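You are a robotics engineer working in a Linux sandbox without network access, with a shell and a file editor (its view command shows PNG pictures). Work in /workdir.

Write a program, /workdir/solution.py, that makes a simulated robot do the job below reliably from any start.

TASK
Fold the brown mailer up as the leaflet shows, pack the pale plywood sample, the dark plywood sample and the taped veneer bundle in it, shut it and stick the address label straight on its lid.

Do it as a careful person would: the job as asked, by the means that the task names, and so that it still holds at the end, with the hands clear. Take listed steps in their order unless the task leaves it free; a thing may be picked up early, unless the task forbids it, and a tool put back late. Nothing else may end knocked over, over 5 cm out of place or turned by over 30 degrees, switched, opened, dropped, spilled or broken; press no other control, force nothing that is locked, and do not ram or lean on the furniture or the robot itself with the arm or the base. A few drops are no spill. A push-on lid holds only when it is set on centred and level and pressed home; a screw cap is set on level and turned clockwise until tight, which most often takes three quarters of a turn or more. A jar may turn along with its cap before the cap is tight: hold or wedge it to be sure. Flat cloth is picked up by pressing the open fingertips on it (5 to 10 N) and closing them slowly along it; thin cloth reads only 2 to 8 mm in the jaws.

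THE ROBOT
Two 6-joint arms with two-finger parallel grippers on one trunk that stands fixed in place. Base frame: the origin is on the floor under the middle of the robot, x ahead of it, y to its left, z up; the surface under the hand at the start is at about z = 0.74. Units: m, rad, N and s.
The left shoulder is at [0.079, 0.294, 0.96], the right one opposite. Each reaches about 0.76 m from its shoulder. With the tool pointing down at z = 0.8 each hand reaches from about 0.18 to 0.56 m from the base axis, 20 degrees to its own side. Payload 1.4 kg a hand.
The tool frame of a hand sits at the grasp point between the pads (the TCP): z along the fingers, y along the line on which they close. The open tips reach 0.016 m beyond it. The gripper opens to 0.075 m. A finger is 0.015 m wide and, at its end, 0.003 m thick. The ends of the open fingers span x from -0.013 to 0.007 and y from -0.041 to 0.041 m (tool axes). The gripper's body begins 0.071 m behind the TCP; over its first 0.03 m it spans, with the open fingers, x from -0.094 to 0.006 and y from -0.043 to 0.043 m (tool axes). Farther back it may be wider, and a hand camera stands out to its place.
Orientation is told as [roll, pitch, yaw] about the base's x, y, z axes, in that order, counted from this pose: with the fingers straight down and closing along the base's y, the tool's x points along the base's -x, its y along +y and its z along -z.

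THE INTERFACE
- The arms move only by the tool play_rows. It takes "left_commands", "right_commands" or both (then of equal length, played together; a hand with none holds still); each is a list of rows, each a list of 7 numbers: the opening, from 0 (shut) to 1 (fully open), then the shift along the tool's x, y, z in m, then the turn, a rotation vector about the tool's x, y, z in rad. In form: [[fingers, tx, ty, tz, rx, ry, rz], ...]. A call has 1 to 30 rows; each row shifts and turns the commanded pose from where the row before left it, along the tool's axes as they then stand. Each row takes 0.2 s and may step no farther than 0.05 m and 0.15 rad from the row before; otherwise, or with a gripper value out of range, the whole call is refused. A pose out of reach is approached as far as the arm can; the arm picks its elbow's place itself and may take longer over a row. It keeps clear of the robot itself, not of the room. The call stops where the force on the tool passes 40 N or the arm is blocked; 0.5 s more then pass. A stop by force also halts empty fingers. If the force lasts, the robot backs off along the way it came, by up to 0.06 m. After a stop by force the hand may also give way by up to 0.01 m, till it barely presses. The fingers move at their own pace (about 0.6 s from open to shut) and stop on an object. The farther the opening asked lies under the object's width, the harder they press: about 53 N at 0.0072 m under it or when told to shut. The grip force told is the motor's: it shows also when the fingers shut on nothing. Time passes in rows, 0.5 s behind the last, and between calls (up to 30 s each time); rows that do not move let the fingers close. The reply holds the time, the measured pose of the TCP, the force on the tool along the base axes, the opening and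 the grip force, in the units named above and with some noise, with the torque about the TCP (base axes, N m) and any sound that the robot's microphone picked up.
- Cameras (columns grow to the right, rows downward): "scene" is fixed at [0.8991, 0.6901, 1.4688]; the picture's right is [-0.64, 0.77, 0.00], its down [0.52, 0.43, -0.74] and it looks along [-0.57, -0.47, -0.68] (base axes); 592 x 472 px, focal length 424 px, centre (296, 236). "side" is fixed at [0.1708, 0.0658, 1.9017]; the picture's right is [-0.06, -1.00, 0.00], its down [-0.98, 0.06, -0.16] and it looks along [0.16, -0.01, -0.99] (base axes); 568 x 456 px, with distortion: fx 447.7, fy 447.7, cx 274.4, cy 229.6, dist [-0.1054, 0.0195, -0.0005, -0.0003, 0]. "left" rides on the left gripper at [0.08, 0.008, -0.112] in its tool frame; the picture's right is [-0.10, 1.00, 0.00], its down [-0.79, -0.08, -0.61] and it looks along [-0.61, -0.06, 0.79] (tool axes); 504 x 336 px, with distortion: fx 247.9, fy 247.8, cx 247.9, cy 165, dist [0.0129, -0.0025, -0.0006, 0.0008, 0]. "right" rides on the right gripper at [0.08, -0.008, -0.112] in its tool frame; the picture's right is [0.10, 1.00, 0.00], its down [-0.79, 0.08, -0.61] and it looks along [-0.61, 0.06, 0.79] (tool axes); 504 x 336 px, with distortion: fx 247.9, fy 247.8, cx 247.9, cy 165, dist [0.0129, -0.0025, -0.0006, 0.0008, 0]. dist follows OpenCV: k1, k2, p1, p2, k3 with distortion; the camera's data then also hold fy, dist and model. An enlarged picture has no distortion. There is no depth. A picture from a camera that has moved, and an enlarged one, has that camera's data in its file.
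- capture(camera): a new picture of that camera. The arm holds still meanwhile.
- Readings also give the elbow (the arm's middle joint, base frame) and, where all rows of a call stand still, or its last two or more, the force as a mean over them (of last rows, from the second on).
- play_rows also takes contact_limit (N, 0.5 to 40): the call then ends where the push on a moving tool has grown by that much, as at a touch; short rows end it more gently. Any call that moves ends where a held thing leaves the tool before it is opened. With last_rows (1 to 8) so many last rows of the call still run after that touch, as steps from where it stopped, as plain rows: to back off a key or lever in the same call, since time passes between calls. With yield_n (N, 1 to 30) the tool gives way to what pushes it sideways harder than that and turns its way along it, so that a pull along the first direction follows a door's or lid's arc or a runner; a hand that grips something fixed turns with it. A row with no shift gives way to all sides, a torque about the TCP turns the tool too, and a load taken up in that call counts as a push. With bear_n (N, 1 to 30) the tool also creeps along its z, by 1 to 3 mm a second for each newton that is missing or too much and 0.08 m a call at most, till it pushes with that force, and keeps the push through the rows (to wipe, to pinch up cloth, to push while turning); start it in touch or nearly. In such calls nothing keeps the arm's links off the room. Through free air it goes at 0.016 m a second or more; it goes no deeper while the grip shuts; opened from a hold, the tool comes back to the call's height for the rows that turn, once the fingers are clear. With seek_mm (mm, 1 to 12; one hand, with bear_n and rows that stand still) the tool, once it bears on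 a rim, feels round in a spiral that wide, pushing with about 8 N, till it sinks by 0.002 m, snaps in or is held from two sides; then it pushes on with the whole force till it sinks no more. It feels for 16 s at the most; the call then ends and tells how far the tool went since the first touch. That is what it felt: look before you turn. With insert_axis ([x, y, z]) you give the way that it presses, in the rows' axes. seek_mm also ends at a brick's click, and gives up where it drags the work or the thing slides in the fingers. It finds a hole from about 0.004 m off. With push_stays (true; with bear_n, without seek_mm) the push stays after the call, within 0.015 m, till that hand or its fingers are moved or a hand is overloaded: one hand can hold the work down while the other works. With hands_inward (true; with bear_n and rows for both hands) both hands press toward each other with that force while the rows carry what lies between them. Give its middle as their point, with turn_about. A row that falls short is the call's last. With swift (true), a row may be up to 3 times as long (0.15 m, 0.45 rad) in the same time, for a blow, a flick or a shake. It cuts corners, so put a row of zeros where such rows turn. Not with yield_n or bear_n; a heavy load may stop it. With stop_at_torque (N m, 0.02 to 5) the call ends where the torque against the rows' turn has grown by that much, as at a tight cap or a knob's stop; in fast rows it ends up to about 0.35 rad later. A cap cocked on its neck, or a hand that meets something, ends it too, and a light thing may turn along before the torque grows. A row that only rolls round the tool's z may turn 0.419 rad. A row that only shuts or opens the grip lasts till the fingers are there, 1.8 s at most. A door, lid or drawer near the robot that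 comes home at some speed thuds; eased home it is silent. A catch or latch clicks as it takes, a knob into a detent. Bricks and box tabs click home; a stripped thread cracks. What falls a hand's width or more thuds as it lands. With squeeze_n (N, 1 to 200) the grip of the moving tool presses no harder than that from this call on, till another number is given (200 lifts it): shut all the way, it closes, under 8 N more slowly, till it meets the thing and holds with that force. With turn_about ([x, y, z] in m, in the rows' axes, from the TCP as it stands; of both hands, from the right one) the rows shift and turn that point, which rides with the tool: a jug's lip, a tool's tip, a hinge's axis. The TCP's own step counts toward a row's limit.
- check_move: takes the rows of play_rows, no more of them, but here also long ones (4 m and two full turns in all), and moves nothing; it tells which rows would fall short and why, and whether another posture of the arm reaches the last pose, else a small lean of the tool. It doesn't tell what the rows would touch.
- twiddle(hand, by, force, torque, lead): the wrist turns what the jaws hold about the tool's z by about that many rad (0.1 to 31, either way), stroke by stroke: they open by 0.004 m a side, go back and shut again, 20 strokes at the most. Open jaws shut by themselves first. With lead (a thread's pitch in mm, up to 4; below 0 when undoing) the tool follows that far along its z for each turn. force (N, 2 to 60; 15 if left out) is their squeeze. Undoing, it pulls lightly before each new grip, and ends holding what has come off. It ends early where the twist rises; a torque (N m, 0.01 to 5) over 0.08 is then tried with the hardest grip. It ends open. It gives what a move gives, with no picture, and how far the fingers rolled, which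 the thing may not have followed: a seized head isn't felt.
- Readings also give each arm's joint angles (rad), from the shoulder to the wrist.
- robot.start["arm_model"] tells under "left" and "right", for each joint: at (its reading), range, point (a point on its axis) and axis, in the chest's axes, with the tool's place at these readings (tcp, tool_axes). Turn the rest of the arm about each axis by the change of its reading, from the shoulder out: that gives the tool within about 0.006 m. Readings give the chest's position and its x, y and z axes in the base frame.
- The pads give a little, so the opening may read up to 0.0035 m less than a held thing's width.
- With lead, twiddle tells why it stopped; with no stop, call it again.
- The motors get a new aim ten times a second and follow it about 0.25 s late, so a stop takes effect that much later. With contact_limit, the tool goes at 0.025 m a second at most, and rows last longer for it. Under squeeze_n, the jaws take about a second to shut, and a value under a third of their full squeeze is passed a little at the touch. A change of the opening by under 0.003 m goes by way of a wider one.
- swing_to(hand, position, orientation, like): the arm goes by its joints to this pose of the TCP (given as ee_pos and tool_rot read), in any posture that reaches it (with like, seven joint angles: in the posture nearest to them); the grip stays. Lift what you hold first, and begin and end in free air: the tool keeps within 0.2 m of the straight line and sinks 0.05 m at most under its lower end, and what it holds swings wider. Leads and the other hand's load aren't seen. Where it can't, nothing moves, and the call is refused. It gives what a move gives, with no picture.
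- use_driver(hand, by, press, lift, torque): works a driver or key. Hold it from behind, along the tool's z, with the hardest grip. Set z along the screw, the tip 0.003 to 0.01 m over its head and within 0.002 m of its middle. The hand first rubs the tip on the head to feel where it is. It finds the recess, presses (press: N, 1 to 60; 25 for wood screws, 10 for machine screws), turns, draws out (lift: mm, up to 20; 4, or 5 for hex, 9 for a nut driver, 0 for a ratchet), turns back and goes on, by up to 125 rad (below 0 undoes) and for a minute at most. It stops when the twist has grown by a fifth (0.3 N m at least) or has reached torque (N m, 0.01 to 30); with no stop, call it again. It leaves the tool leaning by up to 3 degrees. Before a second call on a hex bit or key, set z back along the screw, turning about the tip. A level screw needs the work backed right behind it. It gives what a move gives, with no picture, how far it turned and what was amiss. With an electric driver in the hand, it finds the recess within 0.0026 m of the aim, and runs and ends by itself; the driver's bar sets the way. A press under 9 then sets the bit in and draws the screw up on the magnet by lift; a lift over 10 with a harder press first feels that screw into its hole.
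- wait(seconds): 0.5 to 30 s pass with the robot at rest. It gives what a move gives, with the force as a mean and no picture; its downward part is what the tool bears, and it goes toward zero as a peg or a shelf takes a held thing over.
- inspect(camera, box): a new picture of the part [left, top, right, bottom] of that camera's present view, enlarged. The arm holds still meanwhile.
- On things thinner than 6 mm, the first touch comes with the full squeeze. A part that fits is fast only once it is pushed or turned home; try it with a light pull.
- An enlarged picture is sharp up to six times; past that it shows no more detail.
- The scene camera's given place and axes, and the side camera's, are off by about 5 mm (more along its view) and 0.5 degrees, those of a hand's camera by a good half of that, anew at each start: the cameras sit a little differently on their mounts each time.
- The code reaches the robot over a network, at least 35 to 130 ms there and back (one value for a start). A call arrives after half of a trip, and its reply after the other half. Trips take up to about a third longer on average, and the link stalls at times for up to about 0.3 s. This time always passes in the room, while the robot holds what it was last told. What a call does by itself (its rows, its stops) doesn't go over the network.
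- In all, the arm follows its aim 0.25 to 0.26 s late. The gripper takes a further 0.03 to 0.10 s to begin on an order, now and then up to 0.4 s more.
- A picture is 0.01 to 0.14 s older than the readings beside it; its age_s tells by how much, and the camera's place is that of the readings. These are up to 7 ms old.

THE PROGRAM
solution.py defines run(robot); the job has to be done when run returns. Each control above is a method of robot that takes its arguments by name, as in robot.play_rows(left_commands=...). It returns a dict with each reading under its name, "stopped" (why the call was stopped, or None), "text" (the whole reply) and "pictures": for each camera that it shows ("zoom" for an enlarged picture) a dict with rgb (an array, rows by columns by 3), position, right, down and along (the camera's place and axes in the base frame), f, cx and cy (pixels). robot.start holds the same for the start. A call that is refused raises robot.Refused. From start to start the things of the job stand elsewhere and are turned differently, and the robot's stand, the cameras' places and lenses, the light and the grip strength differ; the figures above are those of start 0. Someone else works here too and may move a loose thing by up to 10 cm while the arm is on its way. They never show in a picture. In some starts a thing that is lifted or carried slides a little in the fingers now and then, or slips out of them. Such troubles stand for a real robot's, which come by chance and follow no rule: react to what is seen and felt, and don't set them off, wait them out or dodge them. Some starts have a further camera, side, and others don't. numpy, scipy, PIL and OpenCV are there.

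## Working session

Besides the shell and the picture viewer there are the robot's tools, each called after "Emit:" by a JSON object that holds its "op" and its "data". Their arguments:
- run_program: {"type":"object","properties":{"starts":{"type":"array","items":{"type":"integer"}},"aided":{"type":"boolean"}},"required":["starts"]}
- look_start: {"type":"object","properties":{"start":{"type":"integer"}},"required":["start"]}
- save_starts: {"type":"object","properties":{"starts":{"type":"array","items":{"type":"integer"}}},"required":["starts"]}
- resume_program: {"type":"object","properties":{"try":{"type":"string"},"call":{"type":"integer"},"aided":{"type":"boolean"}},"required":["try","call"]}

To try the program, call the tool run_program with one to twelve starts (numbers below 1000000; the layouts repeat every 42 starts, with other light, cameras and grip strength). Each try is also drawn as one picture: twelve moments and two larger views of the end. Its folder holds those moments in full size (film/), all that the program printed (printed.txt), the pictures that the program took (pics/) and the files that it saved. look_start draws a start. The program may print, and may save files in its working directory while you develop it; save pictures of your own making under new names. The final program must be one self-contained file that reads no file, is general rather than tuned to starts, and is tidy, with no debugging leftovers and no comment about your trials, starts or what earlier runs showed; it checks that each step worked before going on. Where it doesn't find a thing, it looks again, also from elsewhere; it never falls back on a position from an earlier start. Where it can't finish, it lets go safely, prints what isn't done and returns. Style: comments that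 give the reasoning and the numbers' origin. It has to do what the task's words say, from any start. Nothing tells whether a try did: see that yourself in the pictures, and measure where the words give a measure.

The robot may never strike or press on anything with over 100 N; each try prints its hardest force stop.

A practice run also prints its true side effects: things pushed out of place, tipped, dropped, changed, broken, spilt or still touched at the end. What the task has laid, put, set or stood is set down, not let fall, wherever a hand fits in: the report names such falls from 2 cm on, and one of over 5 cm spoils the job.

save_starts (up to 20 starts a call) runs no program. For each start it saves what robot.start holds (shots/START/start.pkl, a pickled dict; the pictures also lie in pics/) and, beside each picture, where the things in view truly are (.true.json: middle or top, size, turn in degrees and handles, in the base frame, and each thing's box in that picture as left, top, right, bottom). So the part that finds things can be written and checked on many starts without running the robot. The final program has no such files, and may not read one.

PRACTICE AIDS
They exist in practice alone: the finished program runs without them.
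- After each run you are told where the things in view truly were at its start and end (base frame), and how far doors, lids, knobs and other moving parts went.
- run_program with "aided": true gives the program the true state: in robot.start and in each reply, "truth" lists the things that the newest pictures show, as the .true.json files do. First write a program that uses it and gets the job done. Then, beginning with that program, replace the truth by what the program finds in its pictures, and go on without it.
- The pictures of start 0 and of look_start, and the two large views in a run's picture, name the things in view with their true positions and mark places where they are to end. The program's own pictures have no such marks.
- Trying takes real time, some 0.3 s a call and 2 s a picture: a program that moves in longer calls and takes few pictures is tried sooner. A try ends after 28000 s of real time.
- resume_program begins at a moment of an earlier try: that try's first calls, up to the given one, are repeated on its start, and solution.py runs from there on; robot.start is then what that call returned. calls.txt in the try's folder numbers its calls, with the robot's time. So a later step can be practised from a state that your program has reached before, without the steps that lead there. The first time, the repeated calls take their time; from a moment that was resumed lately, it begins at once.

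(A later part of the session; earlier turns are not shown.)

```bash
cd /workdir; cat src/lib.py src/geo.py
```

```text
import numpy as np, cv2, time, copy, pickle, os, re
from scipy.spatial.transform import Rotation as Rot
from functools import lru_cache
from scipy.sparse import coo_matrix
from scipy.sparse.csgraph import dijkstra
np.set_printoptions(precision=1,suppress=True,linewidth=200)
A=np.array; rad=np.radians; deg=np.degrees; norm=np.linalg.norm
START=int((os.path.basename(os.getcwd())+'start0').split('start')[1]); VAR=START//42
LOG=open('log.txt','w'); REC=open('rec.pkl','wb')
def log(*a): print(*a,file=LOG,flush=True)
def unit(v): v=A(v,float); return v/norm(v)
def expm(v): return cv2.Rodrigues(A(v,float))[0]
def logm(R): return Rot.from_matrix(R).as_rotvec()
def rot(ax,d): return expm(unit(ax)*rad(d))
def frame(z,x):
    z=unit(z); x=unit(A(x,float)-z*(z@A(x,float))); return np.stack([x,np.cross(z,x),z],1)
def dirv(tilt,az): return A([np.sin(rad(tilt))*np.cos(rad(az)),np.sin(rad(tilt))*np.sin(rad(az)),-np.cos(rad(tilt))])
def aim(tilt,az,roll=0):
    """tool pointing toward az, tilt from straight down; roll 0 has the camera underneath/behind, +90 on the left of the pointing way"""
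    return frame(dirv(tilt,az),dirv(tilt-90,az))@rot(Z,roll)
X,Y,Z=np.eye(3)
TIP=A([2.,0,15]); KJ=A([80,80,80,10,10,10.]); DEAD=rad([.24,.68,.42,.3,.4,.4]); TABLE=740.; GIVE=A([.001,.001,.0008,.006,.006,.006])
LIM=A([[-2.583,3.019],[-1.536,2.059],[.035,3.054],[-1.536,1.536],[.035,3.107],[-2.059,2.059]])
LEFT,RIGHT=-1,1; NAME={LEFT:'left',RIGHT:'right'}
L1,L2,L3,KINK,WRIST=264.,252.3,73.5,.2405,A([44.,0,167.])
class Short(Exception): pass
class Stopped(Short): pass
def fk(h,q):
    """place and axes of the tool, and a point on each joint's axis and that axis, for joint angles q[...,6]"""
    q1,q2,q3,q4,q5,q6=np.moveaxis(q[...,None],-2,0); sin,cos=np.sin,np.cos
    er=X*cos(h*q1)+Y*sin(h*q1); et=Y*cos(h*q1)-X*sin(h*q1); d=lambda a:er*sin(a)+Z*cos(a); ph=q2+q3+q4
    p0=A([60,-300*h,960.])+0*er; p1=p0+20*er; p2=p1+L1*d(q2); p3=p2+L2*d(q2+q3-KINK); w=p3+L3*d(ph)
    x=d(ph+np.pi/2); y=et*sin(q5)-h*d(ph)*cos(q5); z=h*et*cos(q5)+d(ph)*sin(q5)
    R=np.stack([x*cos(q6)+h*y*sin(q6),y*cos(q6)-h*x*sin(q6),z],-1)
    return w+R@WRIST,R,np.stack([p0,p1,p2,p3,w,w],-2),np.stack([h*Z+0*er,et,et,et,h*x,h*z],-2)
def ik(h,p,R):
    """joint angles for poses p[...,3], R[...,3,3] and the least distance to a joint's end (below 0: out of reach)"""
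    w=p-R@WRIST-[60,-300*h,960]; az=np.arctan2(w[...,1],w[...,0]); er=np.stack([np.cos(az),np.sin(az),0*az],-1); et=np.cross(Z,er)
    dot=lambda a,b:(a*b).sum(-1); x,z=R[...,0],R[...,2]
    be=np.arcsin(np.clip(dot(z,et),-1,1)); ph=np.arctan2(dot(z,er),z[...,2])%(2*np.pi)
    n=-er*np.cos(ph)[...,None]+Z*np.sin(ph)[...,None]; ro=np.arctan2(dot(x,np.cross(n,z)),-dot(x,n))
    r=dot(w,er)-20-L3*np.sin(ph); u=w[...,2]-L3*np.cos(ph); c=(r*r+u*u-L1*L1-L2*L2)/(2*L1*L2); e=np.arccos(np.clip(c,-1,1))
    q2=np.arctan2(r,u)-np.arctan2(L2*np.sin(e),L1+L2*np.cos(e)); q=np.stack([h*az,q2,e+KINK,ph-q2-e-KINK,np.pi/2-h*be,h*ro],-1)
    return q,np.minimum(np.minimum(q-LIM[:,0],LIM[:,1]-q).min(-1),2*(.97-c))
class G:
    """goal of a hand: tool point pt at p with axes R (box frame), opening g in mm, pressing with F"""
    def __init__(s,p,R,g=0,F=(0,0,0),pt=TIP): s.p=A(p,float); s.R=R; s.g=g; s.F=A(F,float); s.pt=A(pt,float)
    def but(s,**k):
        d=dict(p=s.p,R=s.R,g=s.g,F=s.F,pt=s.pt); d.update(k); return G(**d)
    def by(s,*d,**k): return s.but(p=s.p+A(d),**k)
    def side(s,h):
        if h==RIGHT: return s
        m=A([-1,1,1]); t=A([1,-1,1]); return G(s.p*m,m[:,None]*s.R*t,s.g,s.F*m,s.pt*t)
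def mount(h): return frame([-.609,h*.0597,.791],[h*.0975,.9952,0]),A([80,-8.*h,-111.6])
def weight(O,W,hand):
    """torque of the arm's own weight about each joint, N m"""
    c=A([O[0],(O[1]+O[2])/2,(O[2]+O[3])/2,O[4],O[4],hand]); m=A([0,1.2,1,.5,0,.9])*.00981
    M=np.cumsum(m[::-1])[::-1]; lever=np.cumsum((c*m[:,None])[::-1],0)[::-1]-O*M[:,None]
    return lever[:,0]*W[:,1]-lever[:,1]*W[:,0]
# spread of the hidden errors: joint zeros, joint give per N m, joint play, link lengths, base tilt, base shift, camera turn, camera shift
SPREAD=np.r_[rad([2,1.5,1.5,2.5,1.5,4]),0,.001,.001,.005,.005,0,rad([.06]*6),[2]*5,rad([.5,.5]),12,12,4,rad([.25]*3),3,3,3]
USUAL=np.r_[[0]*6,0,.0009,.0005,.005,.005,0,rad([-.13,-.04,-.01,0,-.07,-.04]),[0]*16]
def true_pose(h,q,play,cal):
    p,R,O,W=fk(h,q); p,R,O,W=fk(h,q+cal[:6]+cal[6:12]*weight(O,W,p+R@[-44,0,-90.])+cal[12:18]*play/DEAD)
    d=O[1:5]-O[:4]; p=p+cal[18:22]@(d/norm(d,axis=1)[:,None])+cal[22]*W[1]; Q=expm([cal[23],cal[24],0])
    return O[0]+Q@(p-O[0])+cal[25:28],Q@R
def true_camera(h,q,play,cal):
    p,R=true_pose(h,q,play,cal); Rm,pm=mount(h); return R@expm(cal[28:31])@Rm,p+R@(pm+cal[31:34])
class Arm:
    def __init__(s,h,start): s.h=h; s.cal=USUAL.copy(); s.doubt=np.eye(len(USUAL)); s.read(start); s.g=s.opening; s.rest(); s.astray=False
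    def pose(s,q): return true_pose(s.h,q,s.play,s.cal)
    def solve(s,p,R,q):
        """joint readings that truly put the tool at p, R; q is a posture near by"""
        for _ in range(2):
            pt,Rt=s.pose(q); pn,Rn,_,_=fk(s.h,q); q,m=ik(s.h,p+pn-pt,R@Rt.T@Rn)
        return q,m
    def read(s,l):
        n=NAME[s.h]; s.qm=np.delete(A(l[n+'_joint angles']),2); s.opening=l[n+'_opening']*1000; s.force=A(l[n+'_force']); s.grip=l[n+'_grasp_force']
    def rest(s): s.q=s.qm.copy(); s.qc=s.qm.copy(); s.F=np.zeros(3); s.play=np.zeros(6); s.bend=np.zeros(6); s.trim=np.zeros(6); s.pt=TIP
    def state(s): return {k:getattr(s,k) for k in('q','qc','F','play','bend','trim','pt','g','cal')}
class Rig:
    def __init__(s,robot):
        s.r=robot; s.last=robot.start; s.arm={h:Arm(h,robot.start) for h in NAME}; s.th={}; s.ang={k:0 for k in UNKNOWNS[3:]}; s.held={}; s.nz=0; s.clicks=0
        s.cams=dict(robot.start['pictures']); s.blocks={}; s.things={}; s.packed={}; s.latched=set(); s.shun={}; s.fixed={c:np.zeros(6) for c in('scene','side') if c in s.cams}
        s.real=dict(s.ang); s.known=dict(s.ang); s.stuck=False
        s.truth()
    def truth(s):
        for t in s.last.get('truth',[]):
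            s.th[t['name']]=t
            if t['name']=='brown mailer': s.real['tilt']=float(t['tilt']*(t['tilt']>2))
            if 'now' in t: s.real[''.join(w[0] for w in t['name'].split()[2:])]=t['now']
    def box(s):
        m=s.th['brown mailer']; s.set(m['centre'][0]*1000,m['centre'][1]*1000,(m['yaw']+270)%360-270)
    def set(s,x,y,yaw): s.c=A([x,y,TABLE]); s.yaw=yaw; s.M=rot(Z,yaw)
    def into(s,g,pose):
        """a goal given in the frame of a thing at this pose, in the mailer's frame"""
        M=s.M.T@rot(Z,pose[2]); return g.but(p=s.M.T@([*pose[:2],TABLE]-s.c)+M@g.p,R=M@g.R,F=M@g.F)
    def world(s,x,y,yaw): return (*(s.c+s.M@[x,y,0])[:2],s.yaw+yaw)
    def at(s,h,pt=TIP):
        p,R=s.arm[h].pose(s.arm[h].qm-s.arm[h].bend); return s.M.T@(p+R@pt-s.c)
    def axes(s,h): return s.M.T@s.arm[h].pose(s.arm[h].qm-s.arm[h].bend)[1]
    def goal(s,h,pt=TIP):
        a=s.arm[h]; p,R=a.pose(a.q); return G(s.M.T@(p+R@pt-s.c),s.M.T@R,a.g,s.M.T@a.F,pt)
    def need(s,h):
        """the further force that would bring the tool point to its goal"""
        a=s.arm[h]; p,R,O,W=fk(h,a.q); J=np.cross(W,p+R@a.pt-O); C=J.T@(J/KJ[:,None])/1000+1.5*np.eye(3)
        return s.M.T@np.linalg.solve(C,s.M@(s.goal(h,a.pt).p-s.at(h,a.pt)))
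    def go(s,T,v=40,tag='',hold=0,w=0.12,rows=1,tries=1,**k):
        T={h:(g if isinstance(g,list) else [g]) for h,g in T.items()}
        seq={h:[] for h in T}; cur={h:s.arm[h].state() for h in T}
        for i in range(max(map(len,T.values()))):
            n=rows; leg={}
            for h,gs in T.items():
                g=gs[min(i,len(gs)-1)]; c=cur[h]; p,R=s.arm[h].pose(c['q']); p=p+R@g.pt
                dp=s.c+s.M@g.p-p; dr=logm(R.T@s.M@g.R); dF=s.M@g.F-c['F']; leg[h]=(g,p,R,dp,dr,dF,c['F'],c['g'],c['pt'])
                n=max(n,int(np.ceil(max(norm(dp)/v,norm(dr)/w,norm(dF)/5)-1e-3)))
            for h,(g,p,R,dp,dr,dF,F0,g0,pt0) in leg.items():
                for j in range(1,n+1):
                    u=j/n; c=cur[h]; Q=R@expm(dr*u); P=p+dp*u; q,m=s.arm[h].solve(P-Q@g.pt,Q,c['q'])
                    if m<-.03: raise Short(f'{tag} {h} ik {deg(m):.0f} leg {i} {deg(q).round()}')
                    pn,Rn,O,W=fk(h,q); F=F0+dF*u; play=np.clip(c['play']+2*(q-c['q']),-DEAD,DEAD)
                    J=np.cross(W,pn+Rn@(pt0+(g.pt-pt0)*u)-O); tau=J@F/1000; tau*=min(1,92/(norm(tau*(1/KJ+GIVE)@J)+1e-6))
                    qc=np.clip(q+play+c['trim']+tau*(1/KJ+GIVE),LIM[:,0]+.01,LIM[:,1]-.01)
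                    cur[h]=dict(q=q,bend=tau*GIVE,trim=c['trim'],qc=qc,F=F,play=play,pt=g.pt,g=g0+(g.g-g0)*u); seq[h].append(cur[h])
        for h in seq: seq[h]+=[seq[h][-1]]*hold
        others={h:s.goal(h,a.pt) for h,a in s.arm.items() if h not in T and a.F.any()}
        try: s.play(seq,tag,**k)
        except Stopped:
            tries+=.75*(tries>0 and 'left the tool' in s.last['text'])
            if tries<1: raise
            if others: s.go(others,tries=.9)
            left={h:g[int(np.argmin([norm(e.p-s.at(h,e.pt)) for e in g])):] for h,g in T.items()}; s.go(left,v=v*.7,tag=tag,hold=hold,w=w,tries=tries-1,**k)
    def exact(s,h,g,within=1.2,**k):
        """goes to a goal in free air and takes out what the joints' friction leaves"""
        s.go({h:g},**k); a=s.arm[h]
        for _ in range(4):
            if max(norm(s.at(h,pt)-s.goal(h,pt).p) for pt in(TIP+Y*a.g/2,TIP-Y*a.g/2))<within: break
            e=np.clip(a.q-a.qm,-.02,.02); s.play({h:[dict(a.state(),trim=a.trim+e,qc=a.qc+e)]},'')
    def grip(s,h,g,hold=1,**k):
        a=s.arm[h]; s.go({h:s.goal(h,a.pt).but(g=g)},hold=hold,**k)
    def joints(s,Q,g=None,tag=''):
        seq={}
        for h,way in Q.items():
            a=s.arm[h]; q0,play=a.q,a.play; seq[h]=[]
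            for q in np.atleast_2d(way):
                play=np.clip(play+2*(q-q0),-DEAD,DEAD); n=int(np.ceil(np.abs(q-q0).max()/.1))
                seq[h]+=[dict(q=v,qc=v+play,F=np.zeros(3),play=play,bend=np.zeros(6),trim=np.zeros(6),pt=TIP,g=a.g if g is None else g) for v in np.linspace(q0,q,n+1)[1:]]; q0=q
        n=max(map(len,seq.values()))
        if n: s.play({h:v+v[-1:]*(n-len(v)) for h,v in seq.items() if v},tag)
    def anchor(s,h):
        """rows are relative; after one that fell short, a swing to the present pose makes the commanded pose known again"""
        a=s.arm[h]; p,R,_,_=fk(h,a.qc); before=a.qm-a.qc
        try: s.last={**s.last,**s.r.swing_to(hand=NAME[h],position=list(p/1000),orientation=list(Rot.from_matrix(R@np.diag([-1,1,-1])).as_euler('xyz')),like=list(np.insert(a.qc,2,0)))}
        except s.r.Refused as e: a.astray=True; return log('anchor refused',e)
        a.read(s.last); a.astray=False; log('anchor',s.last['t'],deg(before),deg(a.qm-a.qc),s.last['stopped'] or '')
    def balls(s,h): a=s.arm[h]; return balls(h,a.q+a.cal[:6],a.g)+a.cal[25:28].astype(np.float32)
    def play(s,seq,tag,**k):
        T=seq; h=list(T)[0]
        steps=[]; first=prev={h:s.arm[h].state() for h in T}
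        for i in range(len(seq[h])):
            ends={h:(fk(h,prev[h]['qc']),fk(h,seq[h][i]['qc'])) for h in T}
            n=int(np.ceil(max(max(norm(b[0]-a[0])/48,norm(logm(a[1].T@b[1]))/.145,1e-3) for a,b in ends.values())))
            for j in range(1,n+1): steps.append({h:dict(seq[h][i],qc=prev[h]['qc']+(seq[h][i]['qc']-prev[h]['qc'])*j/n) for h in T})
            prev={h:seq[h][i] for h in T}
        for i in range(0,len(steps),30):
            kw={NAME[h]+'_commands':[] for h in T}
            for st in steps[i:i+30]:
                for h,c in st.items():
                    a=s.arm[h]; p,R,_,_=fk(h,a.qc); p1,R1,_,_=fk(h,c['qc']); a.__dict__.update(c)
                    kw[NAME[h]+'_commands'].append([float(np.clip(c['g']/75,0,1)),*(R.T@(p1-p)/1000),*logm(R.T@R1)])
            s.last=s.r.play_rows(**kw,**k); s.truth()
            for a in s.arm.values(): a.read(s.last)
            extra=[l for l in s.last['text'].split('\n') if len(l)>100 or not l.startswith(('t:','left_','right_','chest','left joints','right joints','stops so far'))]
            if extra: log('   !!',' | '.join(extra)[:400])
            reset=any('commanded pose is now' in l for l in extra)
            text=s.last['text']; s.clicks+='click' in text
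            if reset:
                for h in s.arm: s.arm[h].rest(); s.anchor(h)
                s.last['text']=text
            pickle.dump((tag,{**{h:a.state() for h,a in s.arm.items()},'th':s.th,'ang':s.real,'box':(*s.c[:2],s.yaw)},{a:b for a,b in s.last.items() if a!='pictures'}),REC); REC.flush()
            if reset: s.show(tag,T); log('   q',deg(s.arm[h].qm).round()); raise Stopped('stopped')
            short=re.findall(r'(left|right) hand out of reach.*?row (\d+).*?short by ([\d.]+) m',s.last['text'])
            if short:
                k=i+min(int(row) for _,row,_ in short)-1
                for h in T:
                    a=s.arm[h]; a.__dict__.update(steps[k]); before=steps[k-1][h] if k else first[h]; lack=max([float(m)*1000 for n,_,m in short if n==NAME[h]],default=0)
                    a.qc=a.qc+(before['qc']-a.qc)*min(1,lack/(norm(fk(h,a.qc)[0]-fk(h,before['qc'])[0])+1e-6)); a.astray=a.astray or lack>0
                s.show(tag,T)
                if all(norm(s.arm[h].F)>3 for h in T): return
                for h in T:
                    if s.arm[h].astray: s.arm[h].rest(); s.anchor(h)
                raise Short('short')
        if tag: s.show(tag,T)
    def show(s,tag='',T=(LEFT,RIGHT)):
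        o=f"{tag} {s.last['t']}"; f=lambda v:' '.join(f'{x:.0f}' for x in v)
        for h in T:
            a=s.arm[h]; t=s.at(h,a.pt)
            o+=f" {NAME[h][0].upper()}[{f(t)}] d[{f(t-s.goal(h,a.pt).p)}] F[{f(s.M.T@a.force)}]"+(f" o{a.opening:.0f}" if a.opening>.5 else '')
        if 'brown mailer' in s.th:
            m=s.th['brown mailer']; t=f" box[{f(s.M.T@(A(m['centre'])*1000-s.c))}]{m['yaw']-s.yaw:.0f}/{m['tilt']}".replace('-0','0')
            if t!=getattr(s,'bt',''): o+=t
            s.bt=t
        old=getattr(s,'shown',{}); log(o.replace('-0','0'),' '.join(f'{k}={v:.0f}' for k,v in sorted(s.real.items()) if abs(v-old.get(k,0))>1.9))
        s.shown={k:(v if abs(v-old.get(k,0))>1.9 else old.get(k,0)) for k,v in s.real.items()}
# ---- blank model (mm, box frame; origin on the table under the middle of the base) ----
def _mirror(half): return half+[(-x,y) for x,y in half[::-1]]
def _arc(cx,cy,r,a,b,n=4): return [(cx+r*np.cos(t),cy+r*np.sin(t)) for t in rad(np.linspace(a,b,n))]
PANELS={
 'base':(None,None,None,_mirror([(103.3,-61.5),(103.3,61.5)])),
 'fw':('base',(0,-61.5),(0,-1),_mirror([(0,-114.6),(7.8,-117.8),(11,-125.6),(101.2,-125.6),(101.2,-61.5)])[:-1]),
 'bw':('base',(0,61.5),(0,1),_mirror([(101.2,61.5),(101.2,124.3)])),
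 'l':('bw',(0,124.3),(0,1),_mirror([(93.4,124.3),(93.4,244.2)])),
 'tf':('l',(0,244.2),(0,1),_mirror([(88.2,244.2)]+_arc(65.2,280.2,23,0,90))),
}
for _n,_s in (('r',1),('l',-1)):
    _m=lambda P,t=1:[(_s*x,t*y) for x,y in P]
    _ear=[(100,66),(154.6,66),(158.6,70),(158.6,107.6),(133.4,121.2),(100,123.6)]
    PANELS[_n+'fe']=('fw',(_s*100,0),(_s,0),_m(_ear,-1))
    PANELS[_n+'be']=('bw',(_s*100,0),(_s,0),_m(_ear))
    PANELS[_n+'ow']=('base',(_s*103.3,0),(_s,0),_m([(103.3,-63.2),(166.3,-63.2),(166.3,63.2),(103.3,63.2)]))
    PANELS[_n+'wt']=(_n+'ow',(_s*166.3,0),(_s,0),_m([(166.3,-59),(173.1,-59),(173.1,59),(166.3,59)]))
    PANELS[_n+'iw']=(_n+'wt',(_s*173.1,0),(_s,0),_m([(173.1,-58.8),(235.8,-56.2),(235.8,56.2),(173.1,58.8)]))
    PANELS[_n+'lw']=('l',(_s*92,0),(_s,0),_m([(92,238.8),(147,220),(147,178.8),(132.6,155.6),(120.6,140.8),(110.6,133.6),(100.6,129.6),(92,128.4)]))
def fold(ang):
    """rotation and shift that take each flat panel's points to where they are at these crease angles"""
    return _fold(tuple(ang.items()))
@lru_cache(4096)
def _fold(angles):
    T={}; ang=dict(angles)
    for n,(par,at,out,_) in PANELS.items():
        if par is None: R=rot(-X,ang.get('tilt',0)); h=A([0,61.5,1.5]); T[n]=R,h-R@h; continue
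        h=A([at[0],at[1],1.5]); R=rot([out[1],-out[0],0],ang.get(n,0)); Rp,tp=T[par]
        T[n]=(Rp@R,Rp@(h-R@h)+tp)
    return T
def on(ang,n,x,y,z=1.5): R,t=fold(ang)[n]; return R@A([x,y,z])+t
```

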